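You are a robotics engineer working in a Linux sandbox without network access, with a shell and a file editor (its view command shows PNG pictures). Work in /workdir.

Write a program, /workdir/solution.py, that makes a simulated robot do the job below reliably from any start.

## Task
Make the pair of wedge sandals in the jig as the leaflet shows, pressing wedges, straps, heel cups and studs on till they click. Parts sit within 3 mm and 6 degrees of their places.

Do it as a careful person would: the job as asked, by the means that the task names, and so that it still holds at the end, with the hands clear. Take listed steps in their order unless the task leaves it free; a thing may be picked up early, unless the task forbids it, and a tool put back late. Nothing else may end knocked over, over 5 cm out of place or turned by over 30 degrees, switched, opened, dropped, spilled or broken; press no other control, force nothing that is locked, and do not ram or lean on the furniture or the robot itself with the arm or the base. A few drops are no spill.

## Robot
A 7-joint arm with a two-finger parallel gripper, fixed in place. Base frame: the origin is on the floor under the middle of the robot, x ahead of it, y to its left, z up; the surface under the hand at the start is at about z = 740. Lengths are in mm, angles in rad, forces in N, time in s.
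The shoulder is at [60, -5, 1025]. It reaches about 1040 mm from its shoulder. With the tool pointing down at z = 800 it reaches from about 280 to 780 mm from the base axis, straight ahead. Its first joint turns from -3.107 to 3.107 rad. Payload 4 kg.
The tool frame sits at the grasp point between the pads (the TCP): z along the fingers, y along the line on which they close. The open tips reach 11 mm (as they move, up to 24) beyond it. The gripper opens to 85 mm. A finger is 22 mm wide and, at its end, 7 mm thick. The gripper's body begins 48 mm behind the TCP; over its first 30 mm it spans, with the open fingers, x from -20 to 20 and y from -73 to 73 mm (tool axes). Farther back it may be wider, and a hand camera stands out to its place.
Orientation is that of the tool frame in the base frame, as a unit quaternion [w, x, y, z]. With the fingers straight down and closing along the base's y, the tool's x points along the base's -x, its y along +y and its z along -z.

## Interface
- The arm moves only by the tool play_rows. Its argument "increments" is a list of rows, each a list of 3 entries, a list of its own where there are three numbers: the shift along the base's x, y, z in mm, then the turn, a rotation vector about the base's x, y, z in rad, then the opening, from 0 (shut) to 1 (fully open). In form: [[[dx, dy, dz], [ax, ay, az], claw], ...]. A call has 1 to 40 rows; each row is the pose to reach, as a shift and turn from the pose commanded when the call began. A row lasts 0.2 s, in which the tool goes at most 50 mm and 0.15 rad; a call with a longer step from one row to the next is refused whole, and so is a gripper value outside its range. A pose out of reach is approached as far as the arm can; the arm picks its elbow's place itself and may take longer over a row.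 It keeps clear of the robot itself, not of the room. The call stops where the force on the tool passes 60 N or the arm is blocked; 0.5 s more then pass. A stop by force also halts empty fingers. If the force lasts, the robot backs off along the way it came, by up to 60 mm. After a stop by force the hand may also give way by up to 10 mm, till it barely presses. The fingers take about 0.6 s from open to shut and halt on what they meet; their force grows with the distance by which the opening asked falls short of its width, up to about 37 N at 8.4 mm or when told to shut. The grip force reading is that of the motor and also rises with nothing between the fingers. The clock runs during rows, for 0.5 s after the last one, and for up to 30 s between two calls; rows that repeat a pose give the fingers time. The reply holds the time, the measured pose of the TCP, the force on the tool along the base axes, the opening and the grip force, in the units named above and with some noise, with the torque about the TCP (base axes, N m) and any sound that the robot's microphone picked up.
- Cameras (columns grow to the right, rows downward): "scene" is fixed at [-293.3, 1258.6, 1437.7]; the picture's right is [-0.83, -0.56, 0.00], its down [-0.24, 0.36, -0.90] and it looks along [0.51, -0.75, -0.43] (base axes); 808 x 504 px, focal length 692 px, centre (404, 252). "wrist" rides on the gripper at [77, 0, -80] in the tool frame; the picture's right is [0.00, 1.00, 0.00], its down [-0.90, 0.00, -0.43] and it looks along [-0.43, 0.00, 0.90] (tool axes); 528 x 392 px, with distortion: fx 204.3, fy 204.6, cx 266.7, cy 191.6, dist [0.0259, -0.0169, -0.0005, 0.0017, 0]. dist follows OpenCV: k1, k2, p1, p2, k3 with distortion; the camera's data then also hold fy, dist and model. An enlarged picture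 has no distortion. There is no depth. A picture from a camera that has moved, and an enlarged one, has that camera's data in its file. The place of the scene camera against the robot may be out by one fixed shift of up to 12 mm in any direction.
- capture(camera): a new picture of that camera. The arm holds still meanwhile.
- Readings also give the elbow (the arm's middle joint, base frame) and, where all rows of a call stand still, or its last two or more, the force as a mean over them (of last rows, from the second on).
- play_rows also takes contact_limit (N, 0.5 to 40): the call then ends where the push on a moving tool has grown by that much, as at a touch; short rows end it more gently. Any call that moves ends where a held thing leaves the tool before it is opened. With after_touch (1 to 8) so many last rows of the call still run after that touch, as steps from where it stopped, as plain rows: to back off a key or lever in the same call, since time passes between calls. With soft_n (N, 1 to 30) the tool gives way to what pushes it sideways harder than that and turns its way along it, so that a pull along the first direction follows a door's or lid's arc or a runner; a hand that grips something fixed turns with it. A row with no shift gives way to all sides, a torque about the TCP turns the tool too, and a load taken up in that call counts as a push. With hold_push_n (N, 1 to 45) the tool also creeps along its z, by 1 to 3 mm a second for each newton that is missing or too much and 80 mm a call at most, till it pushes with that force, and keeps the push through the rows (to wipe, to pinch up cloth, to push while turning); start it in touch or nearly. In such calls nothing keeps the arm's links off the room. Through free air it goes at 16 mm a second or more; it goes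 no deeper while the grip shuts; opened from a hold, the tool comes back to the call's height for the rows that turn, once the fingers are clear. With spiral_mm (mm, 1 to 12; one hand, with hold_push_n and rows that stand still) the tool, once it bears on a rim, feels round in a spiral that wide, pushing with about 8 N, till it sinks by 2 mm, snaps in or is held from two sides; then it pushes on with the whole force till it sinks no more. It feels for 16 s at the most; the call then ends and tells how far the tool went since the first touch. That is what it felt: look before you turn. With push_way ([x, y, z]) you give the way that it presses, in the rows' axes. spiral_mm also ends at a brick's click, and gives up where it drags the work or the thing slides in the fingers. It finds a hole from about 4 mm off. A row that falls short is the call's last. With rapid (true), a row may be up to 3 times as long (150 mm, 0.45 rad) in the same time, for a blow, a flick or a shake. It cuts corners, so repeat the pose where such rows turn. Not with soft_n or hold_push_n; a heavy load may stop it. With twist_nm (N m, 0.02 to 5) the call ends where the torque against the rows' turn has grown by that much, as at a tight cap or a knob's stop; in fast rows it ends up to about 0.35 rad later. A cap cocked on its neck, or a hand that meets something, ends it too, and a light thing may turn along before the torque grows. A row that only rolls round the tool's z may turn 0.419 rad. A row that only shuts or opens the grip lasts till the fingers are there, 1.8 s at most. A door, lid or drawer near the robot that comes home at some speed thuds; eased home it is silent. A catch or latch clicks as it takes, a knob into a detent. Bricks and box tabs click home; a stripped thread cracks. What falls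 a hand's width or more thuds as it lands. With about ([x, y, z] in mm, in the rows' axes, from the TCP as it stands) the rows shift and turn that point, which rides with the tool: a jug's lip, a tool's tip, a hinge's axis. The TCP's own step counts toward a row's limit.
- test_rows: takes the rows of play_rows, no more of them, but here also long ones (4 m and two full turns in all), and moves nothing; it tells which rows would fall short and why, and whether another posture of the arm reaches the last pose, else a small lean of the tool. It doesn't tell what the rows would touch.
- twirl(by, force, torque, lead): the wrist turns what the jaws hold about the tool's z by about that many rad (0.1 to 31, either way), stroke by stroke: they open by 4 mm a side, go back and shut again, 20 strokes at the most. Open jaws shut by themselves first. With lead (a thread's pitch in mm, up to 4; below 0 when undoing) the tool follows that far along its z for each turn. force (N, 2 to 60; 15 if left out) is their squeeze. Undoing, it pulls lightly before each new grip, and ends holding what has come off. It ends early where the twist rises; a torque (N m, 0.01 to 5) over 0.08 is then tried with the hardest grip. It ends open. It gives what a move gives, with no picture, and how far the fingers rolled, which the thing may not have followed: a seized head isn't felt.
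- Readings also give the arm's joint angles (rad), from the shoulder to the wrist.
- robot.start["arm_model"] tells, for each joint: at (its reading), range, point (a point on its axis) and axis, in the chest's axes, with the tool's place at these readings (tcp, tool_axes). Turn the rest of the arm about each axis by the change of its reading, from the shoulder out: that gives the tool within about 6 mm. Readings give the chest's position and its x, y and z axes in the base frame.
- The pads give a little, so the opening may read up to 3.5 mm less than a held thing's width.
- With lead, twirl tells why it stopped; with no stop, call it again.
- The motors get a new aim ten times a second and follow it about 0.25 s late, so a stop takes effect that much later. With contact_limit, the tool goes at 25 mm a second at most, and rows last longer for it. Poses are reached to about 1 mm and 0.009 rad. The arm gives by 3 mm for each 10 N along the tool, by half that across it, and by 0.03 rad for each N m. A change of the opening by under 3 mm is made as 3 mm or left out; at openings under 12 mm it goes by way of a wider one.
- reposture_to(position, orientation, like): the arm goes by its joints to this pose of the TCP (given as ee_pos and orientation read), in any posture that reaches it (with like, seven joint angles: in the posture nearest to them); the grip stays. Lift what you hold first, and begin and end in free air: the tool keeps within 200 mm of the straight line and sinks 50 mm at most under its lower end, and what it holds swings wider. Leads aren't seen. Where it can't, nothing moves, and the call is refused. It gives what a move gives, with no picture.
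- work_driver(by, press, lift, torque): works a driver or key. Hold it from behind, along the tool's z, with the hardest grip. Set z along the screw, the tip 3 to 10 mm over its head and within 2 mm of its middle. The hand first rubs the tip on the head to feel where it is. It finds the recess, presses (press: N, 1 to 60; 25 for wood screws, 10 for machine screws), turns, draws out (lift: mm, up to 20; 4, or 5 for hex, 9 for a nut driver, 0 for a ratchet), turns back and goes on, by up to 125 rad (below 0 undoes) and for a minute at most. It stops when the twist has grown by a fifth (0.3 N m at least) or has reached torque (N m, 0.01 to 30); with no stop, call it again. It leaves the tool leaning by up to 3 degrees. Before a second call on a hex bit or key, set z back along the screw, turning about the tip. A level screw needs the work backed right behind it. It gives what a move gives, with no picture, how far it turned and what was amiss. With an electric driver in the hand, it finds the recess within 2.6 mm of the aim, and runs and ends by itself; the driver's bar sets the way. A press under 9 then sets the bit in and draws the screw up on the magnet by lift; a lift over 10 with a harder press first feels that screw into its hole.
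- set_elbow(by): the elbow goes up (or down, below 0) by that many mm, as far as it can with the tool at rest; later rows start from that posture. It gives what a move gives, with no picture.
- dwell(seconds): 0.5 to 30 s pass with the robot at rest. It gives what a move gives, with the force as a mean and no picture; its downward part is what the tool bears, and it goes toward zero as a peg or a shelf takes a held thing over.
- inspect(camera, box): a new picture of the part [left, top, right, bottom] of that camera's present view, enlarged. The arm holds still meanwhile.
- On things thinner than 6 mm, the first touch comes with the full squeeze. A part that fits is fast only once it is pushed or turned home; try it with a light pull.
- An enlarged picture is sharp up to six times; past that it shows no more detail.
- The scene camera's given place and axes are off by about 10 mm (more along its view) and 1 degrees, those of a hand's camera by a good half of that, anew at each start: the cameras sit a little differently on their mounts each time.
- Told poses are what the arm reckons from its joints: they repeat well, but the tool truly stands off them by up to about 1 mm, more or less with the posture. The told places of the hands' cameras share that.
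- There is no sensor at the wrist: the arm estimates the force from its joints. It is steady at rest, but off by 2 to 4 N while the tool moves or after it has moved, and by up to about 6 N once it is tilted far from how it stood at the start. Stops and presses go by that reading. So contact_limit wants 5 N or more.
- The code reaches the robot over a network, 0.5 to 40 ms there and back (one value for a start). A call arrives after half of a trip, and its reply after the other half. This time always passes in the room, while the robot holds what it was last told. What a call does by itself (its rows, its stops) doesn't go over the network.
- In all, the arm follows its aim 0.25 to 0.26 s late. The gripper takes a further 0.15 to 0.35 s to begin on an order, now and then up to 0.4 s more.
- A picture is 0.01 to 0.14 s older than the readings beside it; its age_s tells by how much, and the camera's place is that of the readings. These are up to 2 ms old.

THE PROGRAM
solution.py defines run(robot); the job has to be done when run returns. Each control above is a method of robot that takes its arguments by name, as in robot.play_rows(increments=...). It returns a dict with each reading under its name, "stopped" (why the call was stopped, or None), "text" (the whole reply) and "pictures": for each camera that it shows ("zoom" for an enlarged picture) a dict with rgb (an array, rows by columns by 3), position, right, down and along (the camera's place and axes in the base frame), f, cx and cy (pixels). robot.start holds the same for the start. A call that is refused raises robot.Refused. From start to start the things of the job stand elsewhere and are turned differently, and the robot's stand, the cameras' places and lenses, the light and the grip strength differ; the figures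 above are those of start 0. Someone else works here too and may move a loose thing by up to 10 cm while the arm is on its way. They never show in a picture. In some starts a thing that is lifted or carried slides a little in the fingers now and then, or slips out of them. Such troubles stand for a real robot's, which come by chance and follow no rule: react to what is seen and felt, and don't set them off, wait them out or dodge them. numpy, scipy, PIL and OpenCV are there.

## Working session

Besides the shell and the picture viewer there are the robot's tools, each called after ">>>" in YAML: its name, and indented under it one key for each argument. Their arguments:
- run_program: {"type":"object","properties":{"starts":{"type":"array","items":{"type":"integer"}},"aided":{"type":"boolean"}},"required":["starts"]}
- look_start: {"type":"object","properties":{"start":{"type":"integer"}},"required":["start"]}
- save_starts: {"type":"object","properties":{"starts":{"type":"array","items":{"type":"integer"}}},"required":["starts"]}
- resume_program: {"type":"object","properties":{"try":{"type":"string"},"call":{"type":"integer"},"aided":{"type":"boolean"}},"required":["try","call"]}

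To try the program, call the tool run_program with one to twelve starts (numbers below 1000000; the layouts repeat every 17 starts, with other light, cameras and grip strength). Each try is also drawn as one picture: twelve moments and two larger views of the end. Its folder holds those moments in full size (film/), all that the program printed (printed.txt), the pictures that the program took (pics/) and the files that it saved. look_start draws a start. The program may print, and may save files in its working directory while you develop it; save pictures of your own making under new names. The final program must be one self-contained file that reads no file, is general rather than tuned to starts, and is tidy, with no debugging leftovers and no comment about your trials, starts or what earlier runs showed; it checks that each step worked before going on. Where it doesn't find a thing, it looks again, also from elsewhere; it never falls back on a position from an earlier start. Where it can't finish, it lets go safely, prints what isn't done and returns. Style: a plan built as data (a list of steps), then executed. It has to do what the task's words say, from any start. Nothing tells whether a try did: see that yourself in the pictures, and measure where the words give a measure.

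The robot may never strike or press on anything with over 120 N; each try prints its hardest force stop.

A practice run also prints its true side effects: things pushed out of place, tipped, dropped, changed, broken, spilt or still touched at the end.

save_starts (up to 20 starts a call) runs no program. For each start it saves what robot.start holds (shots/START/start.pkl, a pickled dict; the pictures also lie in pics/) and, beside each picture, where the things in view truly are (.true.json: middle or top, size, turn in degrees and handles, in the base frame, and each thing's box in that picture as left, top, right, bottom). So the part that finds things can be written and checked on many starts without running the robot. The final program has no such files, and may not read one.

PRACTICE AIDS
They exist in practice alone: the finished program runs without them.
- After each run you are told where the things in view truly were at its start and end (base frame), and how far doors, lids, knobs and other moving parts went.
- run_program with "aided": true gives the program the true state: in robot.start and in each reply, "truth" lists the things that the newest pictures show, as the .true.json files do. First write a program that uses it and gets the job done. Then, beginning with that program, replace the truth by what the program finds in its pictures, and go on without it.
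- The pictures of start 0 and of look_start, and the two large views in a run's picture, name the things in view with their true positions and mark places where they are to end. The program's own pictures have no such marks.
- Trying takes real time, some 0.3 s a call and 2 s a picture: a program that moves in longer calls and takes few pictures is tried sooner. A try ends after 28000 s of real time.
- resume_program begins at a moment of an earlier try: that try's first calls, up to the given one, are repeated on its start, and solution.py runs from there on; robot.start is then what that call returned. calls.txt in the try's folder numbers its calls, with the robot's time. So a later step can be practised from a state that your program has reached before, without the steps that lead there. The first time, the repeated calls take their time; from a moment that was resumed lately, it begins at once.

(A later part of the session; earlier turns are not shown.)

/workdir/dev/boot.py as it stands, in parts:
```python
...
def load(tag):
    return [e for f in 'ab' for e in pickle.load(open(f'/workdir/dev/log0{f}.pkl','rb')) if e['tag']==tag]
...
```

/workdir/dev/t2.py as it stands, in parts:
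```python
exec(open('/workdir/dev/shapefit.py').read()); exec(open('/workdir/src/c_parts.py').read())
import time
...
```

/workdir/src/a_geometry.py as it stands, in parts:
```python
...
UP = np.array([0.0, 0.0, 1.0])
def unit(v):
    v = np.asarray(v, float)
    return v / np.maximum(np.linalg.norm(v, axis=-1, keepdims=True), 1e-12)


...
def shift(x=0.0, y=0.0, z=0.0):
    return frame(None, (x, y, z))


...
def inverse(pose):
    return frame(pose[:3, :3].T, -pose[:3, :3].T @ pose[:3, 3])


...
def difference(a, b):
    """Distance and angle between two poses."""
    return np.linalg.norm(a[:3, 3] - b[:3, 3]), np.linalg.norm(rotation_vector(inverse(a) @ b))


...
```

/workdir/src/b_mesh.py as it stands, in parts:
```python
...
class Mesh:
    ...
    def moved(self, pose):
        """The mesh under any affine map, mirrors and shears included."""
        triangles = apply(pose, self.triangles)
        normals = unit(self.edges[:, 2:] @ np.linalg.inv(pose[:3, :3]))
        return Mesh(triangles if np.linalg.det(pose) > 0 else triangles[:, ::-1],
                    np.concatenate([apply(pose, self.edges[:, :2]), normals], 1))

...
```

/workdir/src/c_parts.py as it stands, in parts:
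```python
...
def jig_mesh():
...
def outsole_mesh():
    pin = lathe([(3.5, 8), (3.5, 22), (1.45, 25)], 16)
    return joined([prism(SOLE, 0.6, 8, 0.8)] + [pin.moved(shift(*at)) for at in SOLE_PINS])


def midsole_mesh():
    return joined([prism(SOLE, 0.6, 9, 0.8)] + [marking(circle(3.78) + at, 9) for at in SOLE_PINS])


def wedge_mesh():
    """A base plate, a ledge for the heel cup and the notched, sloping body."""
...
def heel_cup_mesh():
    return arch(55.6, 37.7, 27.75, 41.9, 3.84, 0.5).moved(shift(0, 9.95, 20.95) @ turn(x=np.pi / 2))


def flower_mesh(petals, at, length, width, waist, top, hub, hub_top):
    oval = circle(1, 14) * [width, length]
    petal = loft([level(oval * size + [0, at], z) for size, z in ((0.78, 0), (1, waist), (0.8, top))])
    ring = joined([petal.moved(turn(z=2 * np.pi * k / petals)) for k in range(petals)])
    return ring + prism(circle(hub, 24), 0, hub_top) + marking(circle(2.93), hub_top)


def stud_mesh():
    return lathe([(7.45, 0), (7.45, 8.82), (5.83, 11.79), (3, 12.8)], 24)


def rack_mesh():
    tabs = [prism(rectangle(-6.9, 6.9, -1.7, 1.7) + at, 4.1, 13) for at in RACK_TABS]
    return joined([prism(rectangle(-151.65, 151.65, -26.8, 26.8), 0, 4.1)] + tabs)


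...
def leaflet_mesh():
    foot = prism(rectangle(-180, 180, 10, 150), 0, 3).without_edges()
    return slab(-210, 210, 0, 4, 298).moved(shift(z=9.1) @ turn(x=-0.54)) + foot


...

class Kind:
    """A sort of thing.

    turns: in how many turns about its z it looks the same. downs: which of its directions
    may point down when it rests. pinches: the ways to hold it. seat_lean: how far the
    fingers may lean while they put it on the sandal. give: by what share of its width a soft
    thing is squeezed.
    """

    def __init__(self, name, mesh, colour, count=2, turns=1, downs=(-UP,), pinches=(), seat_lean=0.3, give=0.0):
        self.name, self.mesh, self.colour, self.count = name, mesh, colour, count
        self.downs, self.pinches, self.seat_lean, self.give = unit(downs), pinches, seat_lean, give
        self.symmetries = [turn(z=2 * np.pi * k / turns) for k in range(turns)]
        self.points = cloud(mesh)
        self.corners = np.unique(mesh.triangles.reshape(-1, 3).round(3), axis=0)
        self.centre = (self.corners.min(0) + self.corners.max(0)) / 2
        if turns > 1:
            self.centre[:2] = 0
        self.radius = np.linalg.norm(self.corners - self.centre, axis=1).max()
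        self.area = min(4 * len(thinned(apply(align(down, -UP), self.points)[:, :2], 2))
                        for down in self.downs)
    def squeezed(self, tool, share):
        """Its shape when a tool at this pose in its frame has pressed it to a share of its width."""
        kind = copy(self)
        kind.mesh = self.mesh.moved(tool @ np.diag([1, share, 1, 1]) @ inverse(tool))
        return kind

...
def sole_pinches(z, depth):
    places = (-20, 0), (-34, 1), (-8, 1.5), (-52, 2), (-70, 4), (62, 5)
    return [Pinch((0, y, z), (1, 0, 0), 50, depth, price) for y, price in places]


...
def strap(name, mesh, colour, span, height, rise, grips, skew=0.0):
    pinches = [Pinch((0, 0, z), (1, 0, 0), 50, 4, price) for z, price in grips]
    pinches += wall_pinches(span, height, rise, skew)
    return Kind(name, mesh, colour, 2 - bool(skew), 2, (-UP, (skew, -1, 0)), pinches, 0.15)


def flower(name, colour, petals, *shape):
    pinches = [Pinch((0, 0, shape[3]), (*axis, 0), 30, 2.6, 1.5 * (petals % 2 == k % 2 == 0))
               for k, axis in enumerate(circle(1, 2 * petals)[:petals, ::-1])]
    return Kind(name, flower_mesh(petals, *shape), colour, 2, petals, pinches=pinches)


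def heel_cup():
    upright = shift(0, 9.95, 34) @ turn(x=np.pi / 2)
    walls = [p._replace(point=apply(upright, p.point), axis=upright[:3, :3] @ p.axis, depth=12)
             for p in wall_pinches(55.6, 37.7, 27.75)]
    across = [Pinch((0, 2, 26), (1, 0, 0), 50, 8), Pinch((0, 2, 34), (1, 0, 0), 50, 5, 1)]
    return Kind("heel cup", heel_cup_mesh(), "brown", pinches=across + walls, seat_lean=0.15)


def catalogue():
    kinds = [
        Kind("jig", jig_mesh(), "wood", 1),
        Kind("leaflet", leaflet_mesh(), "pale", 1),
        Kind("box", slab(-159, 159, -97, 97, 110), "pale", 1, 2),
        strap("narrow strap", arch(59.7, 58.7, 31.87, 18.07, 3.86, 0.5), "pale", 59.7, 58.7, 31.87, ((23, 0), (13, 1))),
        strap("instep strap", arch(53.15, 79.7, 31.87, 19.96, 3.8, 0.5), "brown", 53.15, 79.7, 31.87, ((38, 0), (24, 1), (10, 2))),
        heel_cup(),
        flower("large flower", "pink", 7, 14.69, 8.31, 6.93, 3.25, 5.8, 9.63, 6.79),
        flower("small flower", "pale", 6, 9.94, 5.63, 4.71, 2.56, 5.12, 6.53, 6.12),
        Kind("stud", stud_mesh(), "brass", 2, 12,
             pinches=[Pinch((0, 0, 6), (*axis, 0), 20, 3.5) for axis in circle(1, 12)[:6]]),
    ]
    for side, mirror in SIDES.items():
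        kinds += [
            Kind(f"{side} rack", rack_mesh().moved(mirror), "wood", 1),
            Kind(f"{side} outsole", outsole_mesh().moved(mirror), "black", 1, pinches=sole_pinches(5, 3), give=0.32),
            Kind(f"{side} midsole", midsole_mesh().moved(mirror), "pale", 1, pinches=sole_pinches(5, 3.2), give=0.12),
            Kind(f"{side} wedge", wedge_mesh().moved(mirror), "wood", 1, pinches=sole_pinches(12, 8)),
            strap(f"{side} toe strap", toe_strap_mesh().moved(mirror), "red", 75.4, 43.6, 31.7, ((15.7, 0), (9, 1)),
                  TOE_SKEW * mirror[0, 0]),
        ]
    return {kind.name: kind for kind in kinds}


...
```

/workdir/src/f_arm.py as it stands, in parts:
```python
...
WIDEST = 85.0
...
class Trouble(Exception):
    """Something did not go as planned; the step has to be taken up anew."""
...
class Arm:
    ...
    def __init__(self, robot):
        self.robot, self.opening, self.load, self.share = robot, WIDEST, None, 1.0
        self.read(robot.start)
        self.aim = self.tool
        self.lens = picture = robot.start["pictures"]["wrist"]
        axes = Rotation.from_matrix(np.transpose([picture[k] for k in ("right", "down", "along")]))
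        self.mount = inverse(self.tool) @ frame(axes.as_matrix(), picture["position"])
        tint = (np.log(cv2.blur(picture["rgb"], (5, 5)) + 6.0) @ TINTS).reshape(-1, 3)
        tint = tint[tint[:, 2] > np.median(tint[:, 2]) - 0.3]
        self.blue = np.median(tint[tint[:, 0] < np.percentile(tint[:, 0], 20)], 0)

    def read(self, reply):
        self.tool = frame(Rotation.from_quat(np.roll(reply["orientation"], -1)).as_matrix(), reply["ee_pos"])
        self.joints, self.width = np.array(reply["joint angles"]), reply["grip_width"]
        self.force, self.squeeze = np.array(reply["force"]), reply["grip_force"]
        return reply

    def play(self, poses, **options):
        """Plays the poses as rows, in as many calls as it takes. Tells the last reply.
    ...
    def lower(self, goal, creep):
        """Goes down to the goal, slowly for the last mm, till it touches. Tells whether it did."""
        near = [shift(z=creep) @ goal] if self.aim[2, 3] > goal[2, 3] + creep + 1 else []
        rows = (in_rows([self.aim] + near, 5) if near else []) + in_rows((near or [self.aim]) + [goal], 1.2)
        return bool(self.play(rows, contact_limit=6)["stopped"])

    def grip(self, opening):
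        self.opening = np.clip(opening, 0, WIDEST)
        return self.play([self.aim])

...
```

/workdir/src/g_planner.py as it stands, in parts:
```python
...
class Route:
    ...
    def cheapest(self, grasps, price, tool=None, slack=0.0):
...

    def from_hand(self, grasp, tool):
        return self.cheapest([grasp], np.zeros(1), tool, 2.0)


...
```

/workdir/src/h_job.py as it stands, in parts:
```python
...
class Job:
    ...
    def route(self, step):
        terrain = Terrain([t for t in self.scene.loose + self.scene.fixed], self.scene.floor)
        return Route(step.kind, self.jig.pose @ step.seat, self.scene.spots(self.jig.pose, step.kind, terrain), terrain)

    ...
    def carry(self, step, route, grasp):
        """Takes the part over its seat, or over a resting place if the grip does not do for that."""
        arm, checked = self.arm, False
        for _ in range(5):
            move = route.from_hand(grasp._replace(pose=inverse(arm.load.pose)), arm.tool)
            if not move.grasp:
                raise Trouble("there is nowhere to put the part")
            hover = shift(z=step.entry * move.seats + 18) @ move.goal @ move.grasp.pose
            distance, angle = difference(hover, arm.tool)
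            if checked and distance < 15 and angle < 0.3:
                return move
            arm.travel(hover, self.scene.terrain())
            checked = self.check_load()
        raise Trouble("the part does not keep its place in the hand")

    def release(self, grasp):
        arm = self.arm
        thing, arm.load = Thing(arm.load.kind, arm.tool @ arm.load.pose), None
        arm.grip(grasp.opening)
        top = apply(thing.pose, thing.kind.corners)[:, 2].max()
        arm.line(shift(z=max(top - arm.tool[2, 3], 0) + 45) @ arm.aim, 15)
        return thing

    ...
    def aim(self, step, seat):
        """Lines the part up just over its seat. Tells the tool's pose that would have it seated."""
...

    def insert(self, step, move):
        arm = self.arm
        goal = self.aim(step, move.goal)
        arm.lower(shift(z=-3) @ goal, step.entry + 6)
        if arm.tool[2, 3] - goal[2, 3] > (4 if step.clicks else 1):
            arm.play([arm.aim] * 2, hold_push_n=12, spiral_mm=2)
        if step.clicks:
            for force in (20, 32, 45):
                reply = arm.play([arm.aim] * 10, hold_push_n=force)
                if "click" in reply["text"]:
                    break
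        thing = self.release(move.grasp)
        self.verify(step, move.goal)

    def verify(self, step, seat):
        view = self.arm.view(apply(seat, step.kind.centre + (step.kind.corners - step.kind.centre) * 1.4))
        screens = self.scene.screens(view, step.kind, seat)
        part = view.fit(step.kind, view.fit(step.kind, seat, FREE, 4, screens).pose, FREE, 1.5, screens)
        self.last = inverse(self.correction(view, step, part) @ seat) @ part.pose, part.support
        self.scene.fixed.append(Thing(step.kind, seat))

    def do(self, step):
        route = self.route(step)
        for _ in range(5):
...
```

```bash
cd /workdir; cat dev/debug.py dev/run_steps.py dev/x2.py dev/x1.py dev/show.py dev/lib.py steps.sh build.sh; ls runs; ls runs/016_start0
```

```text
# ---- DEBUG
import pickle, time as _time, traceback, os
np.set_printoptions(precision=2, suppress=True, linewidth=200)
LOG = []
_trace = open('trace.txt', 'w', buffering=1)
def trace(*a):
    print(*a, file=_trace)
def describe(t):
    return f"{t.kind.name:16s} c={t.centre.round(1)} yaw={np.degrees(heading(t.pose)):.1f} tilt={np.degrees(np.arccos(np.clip(t.pose[2,2],-1,1))):.1f} sup={t.support:.2f} seen={t.seen:.2f}"
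def dpose(p):
    return f"{p[:3,3].round(2)} {np.degrees(rotation_vector(p)).round(2)}"
SKIP = ('stopped','text','time','ee_pos','orientation','force','moment','grip_width','grip_force','joint angles','elbow','chest position','chest axes','pictures','truth')
class Spy:
    def __init__(s, robot):
        s.robot, s.start, s.Refused, s.n, s.t = robot, robot.start, robot.Refused, 0, 0.
    def __getattr__(s, name):
        def call(**kw):
            r = getattr(s.robot, name)(**kw); s.n += 1; s.last = r; s.t = r.get('time', s.t)
            if name != 'inspect':
                extra = {k: v for k, v in r.items() if k not in SKIP and 'allow' not in k and not k.startswith('stopped') and k != 'mean force'}
                opts = {k: v for k, v in kw.items() if k not in ('increments','position','orientation','like')}
                inc = kw.get('increments'); d = f" d={np.round(inc[-1][0],1)}" if inc else ''
                trace(f"   #{s.n} {s.t:.1f}s {name[:4]}[{len(inc or [])}]{d} {opts or ''} p={r['ee_pos']} F={r['force']} w={r['grip_width']}/{r['grip_force']:.0f} {'q='+str(np.round(r['joint angles'],1)) if len(inc or [0]*9)>7 and not opts else ''} {(r['stopped'] or '')[:60]} {extra or ''}")
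            return r
        return call
_view = Arm.view
def view_logged(self, points=None):
    v = _view(self, points); r = self.robot.last
    e = dict(n=self.robot.n, pic=r['pictures']['zoom'], tool=self.tool, mount=self.mount, width=self.width, fingers=v.fingers.astype(np.float32), blue=v.blue, q=self.joints, fits=[])
    LOG.append(e); v.entry = e; trace(f"   #{self.robot.n} view {len(LOG)-1} f={v.f:.0f}")
    return v
Arm.view = view_logged
_cal = calibrated
def calibrated(sightings, mount):
    m, j, e = _cal(sightings, mount); d = inverse(mount) @ m
    trace('CAL', [round(float(s.support), 2) for _, s in sightings], d[:3, 3], rotation_vector(d) * 1e3, 'jig', j[:3, 3], rotation_vector(j) * 57.3, 'worst', round(e, 1))
    return m, j, e
def _wrap(cls, name, before=None, after=None):
    f = getattr(cls, name, None)
    if f is None: return
    def g(self, *a, **k):
        memo = before(self, *a, **k) if before else None
        r = f(self, *a, **k)
        if after: after(self, r, memo, *a, **k)
        return r
    setattr(cls, name, g)
def _upd(self, r, old, view, *a, **k):
    view.entry['fits'] += [(t.kind.name, t.pose, t.support) for t in self.loose]
    for t in self.loose:
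        if t not in old: trace('      + ' + describe(t))
        elif mismatch(t.kind, old[t], t.pose) > 3: trace(f'      ~ {mismatch(t.kind, old[t], t.pose):.1f} ' + describe(t))
    for t in old:
        if t not in self.loose: trace('      - ' + describe(t))
_wrap(Scene, 'update', lambda self, *a, **k: {t: t.pose for t in self.loose}, _upd)
def _load(self, view, old, *a, **k):
    l = self.arm.load; view.entry['fits'].append((l.kind.name, self.arm.tool @ l.pose, l.support))
    trace(f'      load sup={l.support:.2f} moved {(l.pose[:3,3]-old[:3,3]).round(2)} {np.degrees(rotation_vector(l.pose @ inverse(old))).round(1)}')
_wrap(Job, 'check_load', lambda self, *a, **k: self.arm.load.pose, _load)
def _corr(self, r, memo, view, step, part):
    b = self.base_of(step); seat = self.jig.pose @ step.seat; view.entry['fits'].append((b.kind.name, r @ b.pose, 0))
    trace('      base', dpose(inverse(seat) @ r @ seat))
_wrap(Job, 'correction', None, _corr)
_wrap(Job, 'pick', lambda self, t, g: trace(f'  PICK {describe(t)} w={g.width:.1f} lean={np.degrees(np.arccos(-(t.pose@g.pose)[2,2].clip(-1,1))):.0f} goal={(t.pose@g.pose)[:3,3]}'))
_wrap(Job, 'rest', lambda self, m: trace(f'  REST {dpose(m.goal)} price={m.price:.1f} goal={(m.goal@m.grasp.pose)[:3,3]}'))
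_wrap(Job, 'aim', None, lambda self, r, memo, *a: trace(f'  AIMED goal={r[:3,3]} off {(self.arm.tool[:3,3]-r[:3,3]).round(2)} {np.degrees(rotation_vector(self.arm.tool@inverse(r))).round(2)}'))
_wrap(Job, 'verify', None, lambda self, r, memo, *a: trace(f'  VERIFY {dpose(self.last[0])} sup={self.last[1]:.2f}'))
def snapshot(job, tag):
    a = job.arm
    pickle.dump(dict(n=a.robot.n, mount=a.mount, blue=a.blue, lens=a.lens, opening=a.opening, floor=job.scene.floor,
        loose=[(t.kind.name, t.pose, t.support, t.seen) for t in job.scene.loose], fixed=[(t.kind.name, t.pose) for t in job.scene.fixed]), open(f'state_{tag}.pkl', 'wb'))
def restore(robot, path):
    d = pickle.load(open(path, 'rb'))
    start = dict(robot.start); start['pictures'] = {'wrist': d['lens']}
    spy = Spy(robot); spy.start = start; spy.n = d['n']
    job = Job(spy); a = job.arm; a.mount, a.blue, a.opening = d['mount'], d['blue'], d['opening']
    job.scene.floor = d['floor']; job.scene.loose = [Thing(KINDS[n], *r) for n, *r in d['loose']]; job.scene.fixed = [Thing(KINDS[n], p) for n, p in d['fixed']]
    job.jig = job.scene.fixed[0]
    return job
def _do(self, step):
    i = [s.title for s in PLAN].index(step.title); snapshot(self, i)
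    trace(f'STEP {i} {step.title} call={self.arm.robot.n} t={self.arm.robot.t:.0f} cpu={_time.process_time():.0f}')
_wrap(Job, 'do', _do)
def dump():
    pickle.dump(LOG, open('log.pkl', 'wb'))
def run(robot):
    try:
        if RESUME: job = restore(robot, f'/workdir/runs/{RESUME}/state_{FIRST}.pkl')
        else:
            job = Job(Spy(robot)); job.calibrate(); job.survey()
        for step in PLAN[FIRST:LAST]: job.do(step)
        snapshot(job, LAST); trace('END call', job.arm.robot.n)
    except Exception:
        trace(traceback.format_exc()); print(traceback.format_exc()[-300:])
    finally:
        dump()
_seen = set(); _pick = Job.pick; _grip = Arm.grip
def pick(self, thing, grasp):
    name = thing.kind.name.replace('left ', '').replace('right ', '')
    def grip(a, opening):
        if opening < grasp.width and name not in _seen and name != 'outsole':
            _seen.add(name)
            for d in (1, 3, 5):
                if grasp.width - d > max(opening, 12): _grip(a, grasp.width - d)
        return _grip(a, opening)
    Arm.grip = grip
    try: _pick(self, thing, grasp)
    finally: Arm.grip = _grip
Job.pick = pick
def run(robot):
    job = restore(robot, '/workdir/runs/016_start0/state_4.pkl'); a = job.arm; a.opening = 0
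    try:
        box = lambda: apply(a.tool, [[0,-60,0],[0,60,0],[0,0,60],[70,0,20]])
        a.view(box())
        for f in (10, 14, 18, 25, 32, 4, 40, 4):
            r = a.play([a.aim] * 5, hold_push_n=f); a.view(box())
        a.grip(64); a.line(shift(z=45) @ a.aim, 15); a.view(box())
    finally: dump()
# show.py RUN i j k ... : logged views with their fits
exec(open('/workdir/dev/lib.py').read())
import argparse; p=argparse.ArgumentParser(); p.add_argument('run'); p.add_argument('i',nargs='*',type=int); p.add_argument('-c',type=int,default=3); p.add_argument('-s',type=float,default=1); p.add_argument('-n',action='store_true'); a=p.parse_args()
L=pickle.load(open(glob.glob(f'/workdir/runs/{a.run}*/log.pkl')[0],'rb')); ims=[]
for i in a.i or range(len(L)):
    e=L[i]; v=View(e['pic'],e['tool']@e['mount'],e['fingers'].astype(float),e['blue'])
    im=draw(v,e['pic']['rgb'],[] if a.n else [Thing(KINDS[n],p,s) for n,p,s in e['fits']],a.s); cv2.putText(im,str(i),(3,14),0,.5,(0,255,255)); ims.append(im)
mont(ims,'/workdir/tmp/a.png',a.c)
import glob,sys,pickle,json,time
for _f in sorted(glob.glob('/workdir/src/*.py')): exec(compile(open(_f).read(),_f,'exec'))
sys.path.insert(0,'/workdir'); from mont import mont
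np.set_printoptions(precision=2,suppress=True,linewidth=170)
def draw(view,rgb,things,scale=1.0,label=True):
    im=cv2.resize(np.ascontiguousarray(rgb[...,::-1]),None,fx=scale,fy=scale,interpolation=cv2.INTER_CUBIC)
    for t in things:
        if not view.inside(view.pixels(apply(t.pose,t.kind.corners))).any(): continue
        P=view.edges(t.kind,t.pose,[])[0]
        for u in view.pixels(apply(t.pose,P)): cv2.circle(im,tuple(((u+.5)*scale*8-4).astype(int)),5,(0,255,0),-1,cv2.LINE_AA,3)
        u=view.pixels(t.centre)*scale
        if label and abs(u).max()<3000: cv2.putText(im,''.join(w[:3] for w in t.kind.name.split())+f' {t.support:.2f}',(int(u[0])-30,int(u[1])),0,0.4,(0,255,255),1,cv2.LINE_AA)
    return im
def describe(t):
    return f"{t.kind.name:16s} c={t.centre.round(1)} yaw={np.degrees(heading(t.pose)):.1f} tilt={np.degrees(np.arccos(np.clip(t.pose[2,2],-1,1))):.1f} sup={t.support:.2f} seen={t.seen:.2f}"
#!/bin/bash
# steps.sh FIRST LAST [RUN_DIR]: debug build that does PLAN[FIRST:LAST], resumed from RUN_DIR's state
cd /workdir; echo "FIRST, LAST, RESUME = $1, $2, '$3'" > tmp/cfg.py; ./build.sh dev/debug.py $X tmp/cfg.py dev/run_steps.py
[ -n "$3" ] && python3 -c "import pickle;print('call',pickle.load(open('runs/$3/state_$1.pkl','rb'))['n'])"
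true
#!/bin/bash
# build.sh [extra files]: concatenates src/*.py and the extras into solution.py
cd /workdir; for f in src/*.py "$@"; do cat $f; echo; done | python3 -c "
import sys,re
print(re.sub(r'\n{4,}','\n\n\n',sys.stdin.read()).rstrip())" > solution.py; python3 -m py_compile solution.py && wc -l solution.py; rm -rf __pycache__
002_start0
003_start0
004_start0
005_start0
006_start0
007_start0
008_start0
009_start5
009_start9
010_start0
010_start1
010_start2
010_start3
010_start4
010_start6
010_start7
010_start8
011_start10
011_start11
011_start12
011_start13
011_start14
011_start15
011_start16
012_start0
012_start13
012_start5
013_start0
014_start0
015_start0
016_start0
017_start0
calls.txt
film
film.png
log.pkl
pics
printed.txt
solution.py
state_1.pkl
state_2.pkl
state_3.pkl
state_4.pkl
state_5.pkl
state_6.pkl
trace.txt
```

```bash
cd /workdir; python3 dev/show.py 017 0 1 4 5 6 7 8 9 -c 4 -s 0.9 -n; tail -60 runs/016_start0/trace.txt | cut -c1-230
```

```text
      base [ 0.14 -0.11 -1.2 ] [0.   0.01 0.03]
   #124 222.2s play[4] d=[-0.1 -0.1 -4.2]  p=[438.5, 112.8, 801.1] F=[0.4, 0.4, -1.7] w=54.8/36   
  AIMED goal=[438.24 112.92 789.7 ] off [ 0.26 -0.12 11.4 ] [ 0.15 -0.31  0.13]
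   #125 225.0s play[12] d=[ -0.1   0.  -14.1] {'contact_limit': 6} p=[438.5, 113.2, 791.7] F=[-1.1, 1.2, -0.2] w=54.8/36  stopped in row 11: the force on the tool changed by as much  
   #126 227.5s play[10] d=[0. 0. 0.] {'hold_push_n': 20} p=[438.3, 113.5, 790.3] F=[-4.4, 0.2, 19.3] w=54.8/36   {'heard': 'snap'}
   #127 230.1s play[10] d=[0. 0. 0.] {'hold_push_n': 32} p=[438.4, 113.5, 785.0] F=[-7.8, -2.2, 30.5] w=55.2/36   
   #128 232.6s play[10] d=[0. 0. 0.] {'hold_push_n': 45} p=[438.4, 113.5, 776.4] F=[-11.0, -2.2, 43.0] w=54.8/35   
   #129 234.7s play[1] d=[0. 0. 0.]  p=[439.2, 114.0, 777.5] F=[-0.7, -0.4, -0.5] w=64.4/0   {'heard': 'pop'}
   #130 236.2s play[5] d=[ 0.   0.  54.8]  p=[438.2, 112.9, 811.6] F=[0.6, -1.9, 0.1] w=64.4/0   
   #131 view 15 f=186
      base [-0.15 -0.12 -0.79] [-0.04 -0.   -0.01]
  VERIFY [-1.01  0.78  1.9 ] [ 0.02  0.02 -0.06] sup=0.86
STEP 5 right wedge call=131 t=236 cpu=7
   #132 240.8s play[16] d=[   5.  -535.4   50.5]  p=[442.8, -422.1, 861.6] F=[-0.7, 0.0, -1.2] w=64.4/0 q=[-0.5  0.8  0.6  1.3 -0.5  1.2  0.1]  
   #133 view 16 f=258
  PICK right wedge      c=[ 456.5 -437.2  757.4] yaw=-151.2 tilt=0.0 sup=0.88 seen=0.95 w=54.2 lean=0 goal=[ 442.31 -422.02  763.37]
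   #134 242.6s play[4] d=[ -0.8   0.4 -51.5]  p=[442.2, -421.8, 810.4] F=[1.0, 0.5, 0.1] w=64.4/0   
   #135 245.3s play[11] d=[  0.   -0.  -47.1] {'contact_limit': 6} p=[441.8, -421.5, 762.7] F=[0.7, 0.1, 0.7] w=64.4/0   
   #136 247.1s play[1] d=[0. 0. 0.]  p=[442.4, -422.0, 763.0] F=[1.1, 0.4, -1.2] w=54.8/37   
   #137 248.5s play[4] d=[ 0.  0. 25.]  p=[442.3, -422.0, 788.6] F=[-0.2, -1.7, -1.3] w=54.8/37   
   #138 252.2s play[15] d=[ -4.2 409.1  28.4]  p=[437.7, -12.8, 816.8] F=[-2.0, 0.0, -1.8] w=54.8/36 q=[ 0.2  0.5  0.4  2.1 -0.3  0.6  0.4]  
   #139 view 17 f=184
      load sup=0.79 moved [ 0.23  0.27 -0.13] [-0.1  0.  -0.1]
   #140 253.4s play[3] d=[ -0.2   0.2 -12.1]  p=[437.8, -13.0, 804.7] F=[-0.7, -0.1, -1.5] w=54.8/37   
   #141 view 18 f=184
      load sup=0.84 moved [-0.02  0.03  0.04] [-0.1 -0.  -0. ]
      base [ 0.28 -0.28 -0.45] [ 0.02  0.02 -0.04]
   #142 254.9s play[4] d=[-0.3 -0.2 -3.5]  p=[437.7, -12.7, 801.4] F=[0.3, -1.2, -2.6] w=54.8/37   
  AIMED goal=[437.54 -12.89 790.14] off [ 0.16  0.19 11.26] [ 0.22 -0.04  0.09]
   #143 257.0s play[12] d=[ -0.   -0.  -14.1] {'contact_limit': 6} p=[437.6, -13.1, 795.0] F=[-0.4, -1.3, -0.4] w=54.8/36  stopped in row 8: the force on the tool changed by as much a 
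   #144 274.6s play[2] d=[0. 0. 0.] {'hold_push_n': 12, 'spiral_mm': 2} p=[438.2, -11.8, 791.3] F=[-1.0, 4.0, 7.0] w=54.8/37   {'the tool went since the first touch': [0.5, 1.3, 0.0]}
   #145 277.1s play[10] d=[0. 0. 0.] {'hold_push_n': 20} p=[438.0, -11.5, 790.1] F=[-4.9, 4.5, 17.4] w=54.8/37   {'heard': 'snap'}
   #146 279.7s play[10] d=[0. 0. 0.] {'hold_push_n': 32} p=[438.3, -11.8, 785.4] F=[-9.4, 4.2, 30.5] w=54.8/36   
   #147 282.2s play[10] d=[0. 0. 0.] {'hold_push_n': 45} p=[438.3, -12.0, 776.4] F=[-12.3, 4.0, 43.4] w=54.8/37   
   #148 284.9s play[1] d=[0. 0. 0.]  p=[438.4, -12.3, 777.4] F=[-1.7, -0.1, -1.4] w=64.4/0   {'heard': 'pop'}
   #149 286.4s play[5] d=[ 0.   0.  55.2]  p=[438.8, -14.4, 812.8] F=[-0.2, -1.8, -0.9] w=64.4/0   
   #150 view 19 f=186
      base [-0.21  1.54  0.54] [ 0.06  0.03 -0.  ]
  VERIFY [-0.31 -1.18  0.46] [-0.04  0.    0.21] sup=0.85
STEP 6 left toe strap call=150 t=286 cpu=9
   #151 294.6s play[14] d=[268.1 379.7  23.3]  p=[706.5, 365.8, 835.5] F=[-0.7, -0.1, -0.4] w=16.4/0 q=[ 0.7  1.2  0.5  0.5 -0.2  1.4 -0.6]  
   #152 view 20 f=335
      ~ 3.0 stud             c=[689.8 304.8 743.7] yaw=5.0 tilt=2.1 sup=0.87 seen=1.00
  PICK left toe strap   c=[734.3 394.7 749.6] yaw=85.9 tilt=91.5 sup=0.78 seen=1.00 w=6.6 lean=17 goal=[706.4  364.95 769.07]
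   #153 296.5s play[3] d=[ -0.4  -0.5 -32.8]  p=[706.7, 364.6, 803.1] F=[0.2, -0.5, -1.2] w=16.4/0   
   #154 298.6s play[8] d=[ -0.1   0.1 -34.1] {'contact_limit': 6} p=[706.5, 364.5, 768.5] F=[-0.8, 2.2, -1.3] w=16.4/0   
   #155 299.7s play[1] d=[0. 0. 0.]  p=[706.5, 364.5, 768.4] F=[-0.8, 2.1, -1.2] w=5.6/35   
   #156 301.1s play[4] d=[ 0.  0. 25.]  p=[706.5, 365.1, 794.2] F=[-1.3, -1.5, -2.7] w=5.6/35   
Traceback (most recent call last):
  File "solution.py", line 1590, in run
    for step in PLAN[FIRST:LAST]: job.do(step)
                                  ~~~~~~^^^^^^
  File "solution.py", line 1526, in g
    r = f(self, *a, **k)
  File "solution.py", line 1477, in do
    move = self.carry(step, route, grasp)
  File "solution.py", line 1400, in carry
    raise Trouble("there is nowhere to put the part")
<run_path>.Trouble: there is nowhere to put the part
```

View /workdir/tmp/a.png

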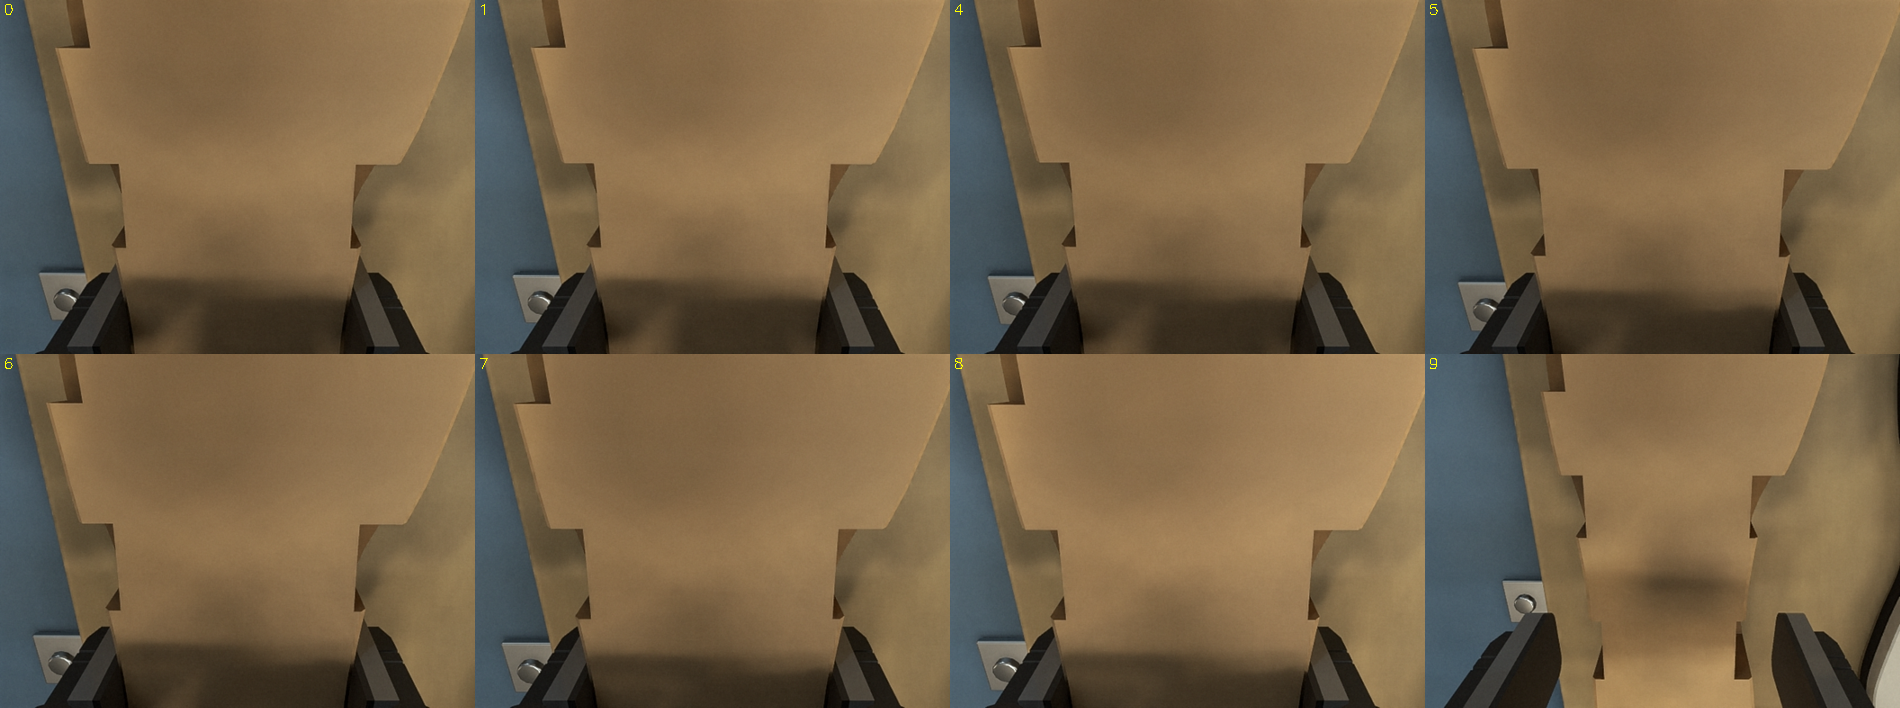

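View /workdir/start0/pics/000_scene.png

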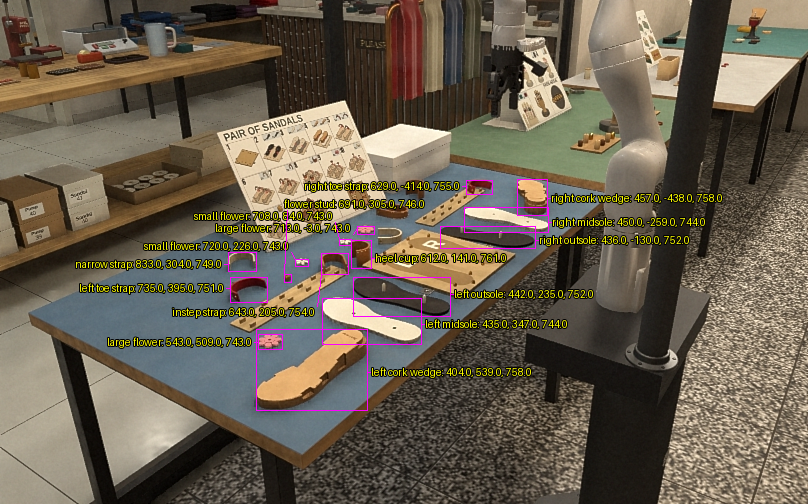

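```bash
cd /workdir
python3 - <<'E'
import re
def sub(path, a, b, n=1):
    s=open(path).read(); assert a in s, (path,a); open(path,'w').write(s.replace(a,b,n))
p='src/c_parts.py'
sub(p,'''class Kind:
    """A sort of thing.
''','''class Press(NamedTuple):
    """The fingertips, this far open along `axis`, bear down on both sides of `point`."""
    point: tuple
    axis: tuple = (0, 1, 0)
    opening: float = 0.0


class Kind:
    """A sort of thing.
''')
sub(p,'''    may point down when it rests. pinches: the ways to hold it. seat_lean: how far the
    fingers may lean while they put it on the sandal. give: by what share of its width a soft
    thing is squeezed.
    """

    def __init__(self, name, mesh, colour, count=2, turns=1, downs=(-UP,), pinches=(), seat_lean=0.3, give=0.0):
        self.name, self.mesh, self.colour, self.count = name, mesh, colour, count
        self.downs, self.pinches, self.seat_lean, self.give = unit(downs), pinches, seat_lean, give
''','''    may point down when it rests. pinches: the ways to hold it. press: the way to push it home.
    seat_lean: how far the fingers may lean while they put it on the sandal. give: by what
    share of its width a soft thing is squeezed.
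    """

    def __init__(self, name, mesh, colour, turns=1, downs=(-UP,), pinches=(), press=None, seat_lean=0.3, give=0.0):
        self.name, self.mesh, self.colour, self.downs = name, mesh, colour, unit(downs)
        self.pinches, self.press, self.seat_lean, self.give = pinches, press, seat_lean, give
''')
sub(p,'''    return Kind(name, mesh, colour, 2 - bool(skew), 2, (-UP, (skew, -1, 0)), pinches, 0.15)''',
'''    press = Press((0, 0, height + 1), (1, 0, 0), 8) if skew else Press((0, 0, height))
    return Kind(name, mesh, colour, 2, (-UP, (skew, -1, 0)), pinches, press, 0.15)''')
sub(p,'''    return Kind(name, flower_mesh(petals, *shape), colour, 2, petals, pinches=pinches)''',
'''    press = Press((0, 0, shape[-1]), opening=8)
    return Kind(name, flower_mesh(petals, *shape), colour, petals, pinches=pinches, press=press)''')
sub(p,'''    return Kind("heel cup", heel_cup_mesh(), "brown", pinches=across + walls, seat_lean=0.15)''',
'''    return Kind("heel cup", heel_cup_mesh(), "brown", pinches=across + walls,
                press=Press((0, -2, 41.9), (1, 0, 0), 44), seat_lean=0.15)''')
sub(p,'''jig_mesh(), "wood", 1)''','''jig_mesh(), "wood")''')
sub(p,'''leaflet_mesh(), "pale", 1)''','''leaflet_mesh(), "pale")''')
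sub(p,'''110), "pale", 1, 2)''','''110), "pale", 2)''')
sub(p,'''stud_mesh(), "brass", 2, 12,
''','''stud_mesh(), "brass", 12, press=Press((0, 0, 12.8)),
''')
sub(p,'''rack_mesh().moved(mirror), "wood", 1)''','''rack_mesh().moved(mirror), "wood")''')
sub(p,'''            Kind(f"{side} outsole", outsole_mesh().moved(mirror), "black", 1, pinches=sole_pinches(5, 3), give=0.32),
            Kind(f"{side} midsole", midsole_mesh().moved(mirror), "pale", 1, pinches=sole_pinches(5, 3.2), give=0.12),
            Kind(f"{side} wedge", wedge_mesh().moved(mirror), "wood", 1, pinches=sole_pinches(12, 8)),
''','''            Kind(f"{side} outsole", outsole_mesh().moved(mirror), "black",
                 pinches=sole_pinches(5, 3), press=Press((0, -13, 8)), give=0.32),
            Kind(f"{side} midsole", midsole_mesh().moved(mirror), "pale",
                 pinches=sole_pinches(5, 3.2), press=Press((0, -13, 9)), give=0.12),
            Kind(f"{side} wedge", wedge_mesh().moved(mirror), "wood",
                 pinches=sole_pinches(12, 8), press=Press((0, -6, 26.6))),
''')
p='src/f_arm.py'
sub(p,'''        self.robot, self.opening, self.load, self.share = robot, WIDEST, None, 1.0
''','''        self.robot, self.opening, self.load, self.share, self.sounds = robot, WIDEST, None, 1.0, []
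''')
sub(p,'''        return reply

    def play(''','''        self.sounds += [word for word in ("snap", "pop") if word in str(reply.get("heard"))]
        return reply

    @property
    def clicked(self):
        return self.sounds[-1:] == ["snap"]

    def play(''')
sub(p,'''    def grip(self, opening):''','''    def push(self, force, **options):
        """Bears straight down with this force for a moment."""
        self.play([self.aim] * 5, hold_push_n=force, push_way=[0, 0, -1], **options)

    def grip(self, opening):''')
p='src/g_planner.py'
sub(p,'''    def from_hand(self, grasp, tool):
        return self.cheapest([grasp], np.zeros(1), tool, 2.0)
''','''    def from_hand(self, planned, load, tool):
        """The next move for a part in the hand; the grasp as planned stands in for one that is near it."""
        held = planned._replace(pose=inverse(load.pose))
        distance, angle = difference(held.pose, planned.pose)
        tries = [(planned, 0.0), (held, 2.0)]
        for grasp, slack in tries if distance < 3 and angle < 0.12 else tries[::-1]:
            move = self.cheapest([grasp], np.zeros(1), tool, slack)
            if move.grasp:
                return move._replace(grasp=held)
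        raise Trouble("there is nowhere to put the part")
''')
p='src/h_job.py'
sub(p,'''            move = route.from_hand(grasp._replace(pose=inverse(arm.load.pose)), arm.tool)
            if not move.grasp:
                raise Trouble("there is nowhere to put the part")
''','''            move = route.from_hand(grasp, arm.load, arm.tool)
''')
s=open(p).read()
i=s.index('    def insert(self'); j=s.index('    def verify(')
s=s[:i]+'''    def insert(self, step, move):
        """Lets the part down into its seat, feeling for the way in where it catches."""
        arm = self.arm
        goal = self.aim(step, move.goal)

        def gap():
            return arm.tool[2, 3] - goal[2, 3]

        arm.sounds.clear()
        arm.lower(shift(z=-3) @ goal, step.entry + 6)
        if gap() > 0.8 and not arm.clicked:
            arm.push(10)
        if gap() > 2.5 and not arm.clicked:
            arm.push(10, spiral_mm=2)
        for force in (10, 16, 22) if step.clicks else ():
            if not arm.clicked and -2 < gap() < 4:
                arm.push(force)
        if arm.force[2] > 6:
            arm.push(3)
        self.release(move.grasp)
        self.verify(step, move.goal)

'''+s[j:]
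open(p,'w').write(s)
E
X=dev/x2.py ./steps.sh 4 9 016_start0
```

```text
1631 solution.py
call 110
```

```bash
cd /workdir; ls runs | tail -3; tail -5 solution.py; grep -n "FIRST, LAST" solution.py
```

```text
015_start0
016_start0
017_start0
        snapshot(job, LAST); trace('END call', job.arm.robot.n)
    except Exception:
        trace(traceback.format_exc()); print(traceback.format_exc()[-300:])
    finally:
        dump()
1619:FIRST, LAST, RESUME = 4, 9, '016_start0'
```

>>> resume_program:
  try: "016_start0"
  call: 110

```text
start 0: the program ran to its end; ended at 276 s after 47 calls; force stops 0; side effects: sandal toe l is still touched; picture: runs/018_start0/film.png
truly, at the start (base frame, mm): left outsole middle [442.0, 235.0, 752.0], turned -87.0 degrees; left midsole middle [435.0, 347.0, 744.0], turned -90.0 degrees; large flower middle [543.0, 509.0, 743.0], turned 34.0 degrees; small flower middle [720.0, 226.0, 743.0], turned -126.0 degrees; right outsole middle [436.0, -130.0, 752.0], turned 104.0 degrees; right midsole middle [450.0, -259.0, 744.0], turned -90.0 degrees; large flower middle [713.0, -3.0, 743.0], turned -88.0 degrees; small flower middle [708.0, 84.0, 743.0], turned 117.0 degrees; left cork wedge middle [404.0, 539.0, 758.0], turned -3.0 degrees; left toe strap middle [735.0, 395.0, 751.0], turned 86.0 degrees; narrow strap middle [833.0, 304.0, 749.0], turned 48.0 degrees; instep strap middle [643.0, 205.0, 754.0], turned 47.0 degrees; heel cup middle [612.0, 141.0, 761.0], turned -38.0 degrees; flower stud middle [691.0, 305.0, 746.0], turned -173.0 degrees; right cork wedge middle [457.0, -438.0, 758.0], turned -151.0 degrees; right toe strap middle [629.0, -414.0, 755.0], turned 78.0 degrees
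truly, at the end (base frame, mm): left outsole middle [459.0, 108.0, 762.0], turned -90.0 degrees; left midsole middle [458.0, 108.0, 762.0], turned -90.0 degrees; large flower middle [543.0, 509.0, 743.0], turned 34.0 degrees; small flower middle [720.0, 226.0, 743.0], turned -126.0 degrees; right outsole middle [459.0, -8.0, 762.0], turned -90.0 degrees; right midsole middle [459.0, -8.0, 762.0], turned -90.0 degrees; small flower middle [708.0, 84.0, 743.0], turned 117.0 degrees; left cork wedge middle [459.0, 108.0, 785.0], turned -90.0 degrees; left toe strap middle [400.0, 373.0, 770.0], turned 30.0 degrees; narrow strap middle [833.0, 304.0, 749.0], turned 48.0 degrees; instep strap middle [643.0, 205.0, 754.0], turned 47.0 degrees; flower stud middle [691.0, 305.0, 746.0], turned -173.0 degrees; right cork wedge middle [459.0, -8.0, 785.0], turned -90.0 degrees; right toe strap middle [629.0, -414.0, 755.0], turned 78.0 degrees; instep strap middle [715.0, -131.0, 750.0], turned -86.0 degrees; heel cup middle [743.0, -283.0, 761.0], turned -15.0 degrees
olution.py", line 1434, in carry
    checked = self.check_load()
  File "solution.py", line 1562, in g
    r = f(self, *a, **k)
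  File "solution.py", line 1420, in check_load
    raise Trouble(f"the {kind.name} is not seen in the hand")
<run_path>.Trouble: the left toe strap is not seen in the hand
```

```bash
cd /workdir; cat runs/018_start0/trace.txt | cut -c1-200 | grep -v "^  File\|^    [a-z~]"; python3 dev/show.py 018 -c 4 -s 0.9
```

```text
STEP 4 left wedge call=110 t=0 cpu=1
   #111 205.3s play[14] d=[-40.1 532.   38.2]  p=[398.6, 519.5, 861.9] F=[-0.1, -1.9, 0.0] w=64.4/0 q=[ 1.   0.9  0.   1.1 -0.   1.2  0.5]  
   #112 view 0 f=261
  PICK left wedge       c=[403.8 539.  757.4] yaw=-2.8 tilt=0.0 sup=0.88 seen=0.95 w=54.1 lean=0 goal=[397.72 519.23 763.35]
   #113 207.0s play[4] d=[ -0.1  -0.3 -51.7]  p=[397.8, 518.8, 810.1] F=[-1.4, -0.5, 0.3] w=64.4/0   
   #114 209.8s play[11] d=[ -0.    0.1 -47. ] {'contact_limit': 6} p=[398.7, 519.0, 763.6] F=[1.2, 0.0, -0.5] w=64.4/0   
   #115 211.1s play[1] d=[0. 0. 0.]  p=[398.2, 519.1, 763.6] F=[0.8, 0.7, -1.8] w=54.8/17   
   #116 211.8s play[1] d=[0. 0. 0.]  p=[397.7, 519.4, 763.6] F=[0.6, 0.6, -1.9] w=54.8/17   
   #117 213.1s play[1] d=[0. 0. 0.]  p=[397.7, 519.4, 763.6] F=[0.7, 0.8, -1.9] w=54.8/21   
   #118 214.3s play[1] d=[0. 0. 0.]  p=[397.6, 519.4, 763.6] F=[0.9, 1.1, -2.0] w=54.8/36   
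   #119 215.7s play[4] d=[ 0.  0. 25.]  p=[398.4, 519.1, 788.4] F=[-0.5, 0.7, -1.5] w=54.8/36   
   #120 219.5s play[16] d=[  40.2 -406.2   28.8]  p=[438.3, 113.4, 817.1] F=[0.5, -0.2, -0.9] w=54.8/35 q=[ 0.6  0.6  0.4  2.  -0.3  0.6  0.1]  
   #121 view 1 f=184
      load sup=0.81 moved [ 0.16  0.14 -0.21] [0.  0.1 0. ]
   #122 220.8s play[3] d=[ -0.2   0.1 -12.1]  p=[437.9, 112.6, 804.8] F=[0.5, -0.5, -1.7] w=54.8/36   
   #123 view 2 f=184
      load sup=0.80 moved [-0.   -0.01  0.  ] [ 0.  0. -0.]
      base [ 0.21 -0.02 -0.99] [-0.    0.04 -0.05]
   #124 222.2s play[4] d=[ 0.  -0.1 -3.9]  p=[438.0, 112.8, 800.7] F=[-0.6, 0.0, -1.5] w=54.8/36   
  AIMED goal=[438.   112.97 790.15] off [ 0.   -0.17 10.55] [-0.01 -0.03 -0.15]
   #125 225.0s play[12] d=[ -0.    0.  -13.9] {'contact_limit': 6} p=[438.5, 113.2, 792.0] F=[-2.4, 0.0, 0.0] w=54.8/36  stopped in row 11: the force on the tool changed by as much  
   #126 226.5s play[5] d=[0. 0. 0.] {'hold_push_n': 10, 'push_way': [0, 0, -1]} p=[438.6, 113.3, 791.7] F=[-2.9, 0.5, 8.5] w=54.8/36   
   #127 228.1s play[5] d=[0. 0. 0.] {'hold_push_n': 10, 'push_way': [0, 0, -1]} p=[438.6, 113.4, 791.6] F=[-3.4, 0.4, 10.3] w=54.8/36   
   #128 229.6s play[5] d=[0. 0. 0.] {'hold_push_n': 16, 'push_way': [0, 0, -1]} p=[438.1, 113.4, 790.7] F=[-5.8, -1.6, 15.5] w=54.8/36   {'heard': 'snap'}
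   #129 231.1s play[5] d=[0. 0. 0.] {'hold_push_n': 3, 'push_way': [0, 0, -1]} p=[438.2, 113.4, 790.7] F=[-2.7, -0.7, 1.8] w=54.8/36   
   #130 232.3s play[1] d=[0. 0. 0.]  p=[438.0, 113.3, 789.0] F=[-1.6, -1.3, -0.4] w=64.0/0   
   #131 233.8s play[5] d=[ 0.   0.  57.8]  p=[438.0, 112.7, 847.4] F=[-0.1, -0.7, -1.2] w=64.0/0   
   #132 view 3 f=229
      base [ 0.07 -0.19 -0.65] [-0.05 -0.02  0.05]
  VERIFY [-0.1   0.15  0.65] [ 0.01  0.03 -0.22] sup=0.81
STEP 5 right wedge call=132 t=234 cpu=2
   #133 237.8s play[14] d=[   5.1 -535.6   14.1]  p=[442.8, -423.2, 861.1] F=[0.5, -1.2, -1.4] w=64.0/0 q=[-0.5  0.8  0.7  1.3 -0.5  1.2  0.1]  
   #134 view 4 f=258
  PICK right wedge      c=[ 456.6 -437.5  757.5] yaw=-151.1 tilt=0.0 sup=0.86 seen=0.95 w=54.2 lean=0 goal=[ 442.37 -422.38  763.4 ]
   #135 239.5s play[4] d=[ -0.8   0.3 -51.3]  p=[442.4, -422.0, 809.5] F=[-1.9, 0.3, -1.0] w=64.0/0   
   #136 242.3s play[11] d=[ -0.   -0.1 -47. ] {'contact_limit': 6} p=[442.7, -422.8, 762.5] F=[0.3, 0.0, -0.2] w=64.0/0   
   #137 243.9s play[1] d=[0. 0. 0.]  p=[442.6, -422.7, 762.5] F=[0.2, -0.1, -0.4] w=54.8/36   
   #138 245.3s play[4] d=[ 0.  0. 25.]  p=[442.1, -422.7, 787.9] F=[0.5, 0.3, -1.0] w=54.8/37   
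   #139 248.9s play[15] d=[ -4.  409.6  28.1]  p=[438.3, -12.6, 816.1] F=[-0.4, -2.1, -0.3] w=54.8/37 q=[ 0.2  0.5  0.4  2.1 -0.3  0.6  0.4]  
   #140 view 5 f=184
      load sup=0.78 moved [-0.06  0.27 -0.13] [-0.1  0.1 -0.1]
   #141 250.2s play[3] d=[  0.1   0.2 -12.1]  p=[438.5, -12.6, 804.0] F=[-1.1, 0.7, -0.5] w=54.8/36   
   #142 view 6 f=184
      load sup=0.82 moved [-0.04  0.01  0.03] [-0. -0.  0.]
      base [-0.05  0.33  0.2 ] [ 0.02 -0.    0.02]
   #143 251.4s play[3] d=[ 0.4  0.  -2.8]  p=[438.6, -12.6, 801.3] F=[0.2, 0.0, -0.6] w=54.8/37   
  AIMED goal=[438.84 -12.61 790.26] off [-0.24  0.01 11.04] [ 0.21  0.02 -0.06]
   #144 254.0s play[12] d=[  0.  -0. -14.] {'contact_limit': 6} p=[438.4, -13.2, 794.7] F=[-0.5, 0.8, -0.4] w=54.8/37  stopped in row 10: the force on the tool changed by as much  
   #145 255.5s play[5] d=[0. 0. 0.] {'hold_push_n': 10, 'push_way': [0, 0, -1]} p=[438.9, -12.4, 789.6] F=[-3.3, -0.8, 10.1] w=54.8/37   {'heard': 'snap'}
   #146 257.0s play[5] d=[0. 0. 0.] {'hold_push_n': 3, 'push_way': [0, 0, -1]} p=[438.9, -12.5, 789.7] F=[-1.4, -0.9, 2.5] w=54.8/36   
   #147 258.6s play[1] d=[0. 0. 0.]  p=[439.0, -12.5, 789.7] F=[-0.1, -1.5, -0.6] w=64.0/0   
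   #148 260.1s play[5] d=[ 0.   0.  57.3]  p=[438.9, -12.9, 846.4] F=[2.1, 0.0, -0.3] w=64.0/0   
   #149 view 7 f=222
      base [0.01 0.99 0.62] [0.08 0.01 0.03]
  VERIFY [-0.27 -0.4  -0.72] [-0.2  -0.15 -0.09] sup=0.82
STEP 6 left toe strap call=149 t=260 cpu=3
   #150 266.7s play[12] d=[268.  378.  -10.8]  p=[706.5, 365.2, 835.6] F=[-1.4, -1.3, -0.3] w=16.8/0 q=[ 0.7  1.2  0.5  0.5 -0.2  1.4 -0.6]  
   #151 view 8 f=335
  PICK left toe strap   c=[734.4 394.4 749.7] yaw=85.8 tilt=91.4 sup=0.79 seen=1.00 w=6.6 lean=17 goal=[706.52 364.71 769.19]
   #152 268.4s play[3] d=[ -0.3  -0.6 -32.8]  p=[706.7, 364.8, 802.2] F=[-0.8, -0.5, -0.6] w=16.8/0   
   #153 270.6s play[8] d=[ -0.   -0.  -33.8] {'contact_limit': 6} p=[706.7, 365.0, 768.4] F=[-0.3, -0.5, 1.0] w=16.8/0   
   #154 271.7s play[1] d=[0. 0. 0.]  p=[706.8, 364.8, 768.2] F=[-0.5, -0.4, 0.5] w=5.6/34   
   #155 273.0s play[4] d=[ 0.  0. 25.]  p=[706.4, 364.9, 793.6] F=[-1.0, -1.6, -1.8] w=5.6/35   
   #156 276.3s play[13] d=[-349.3   14.8   -7. ]  p=[357.0, 378.9, 786.1] F=[0.2, -1.4, -0.7] w=5.6/35 q=[ 1.4  1.   0.7  1.5 -0.4  1.1 -1.6]  
   #157 view 9 f=484
Traceback (most recent call last):
<run_path>.Trouble: the left toe strap is not seen in the hand
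```

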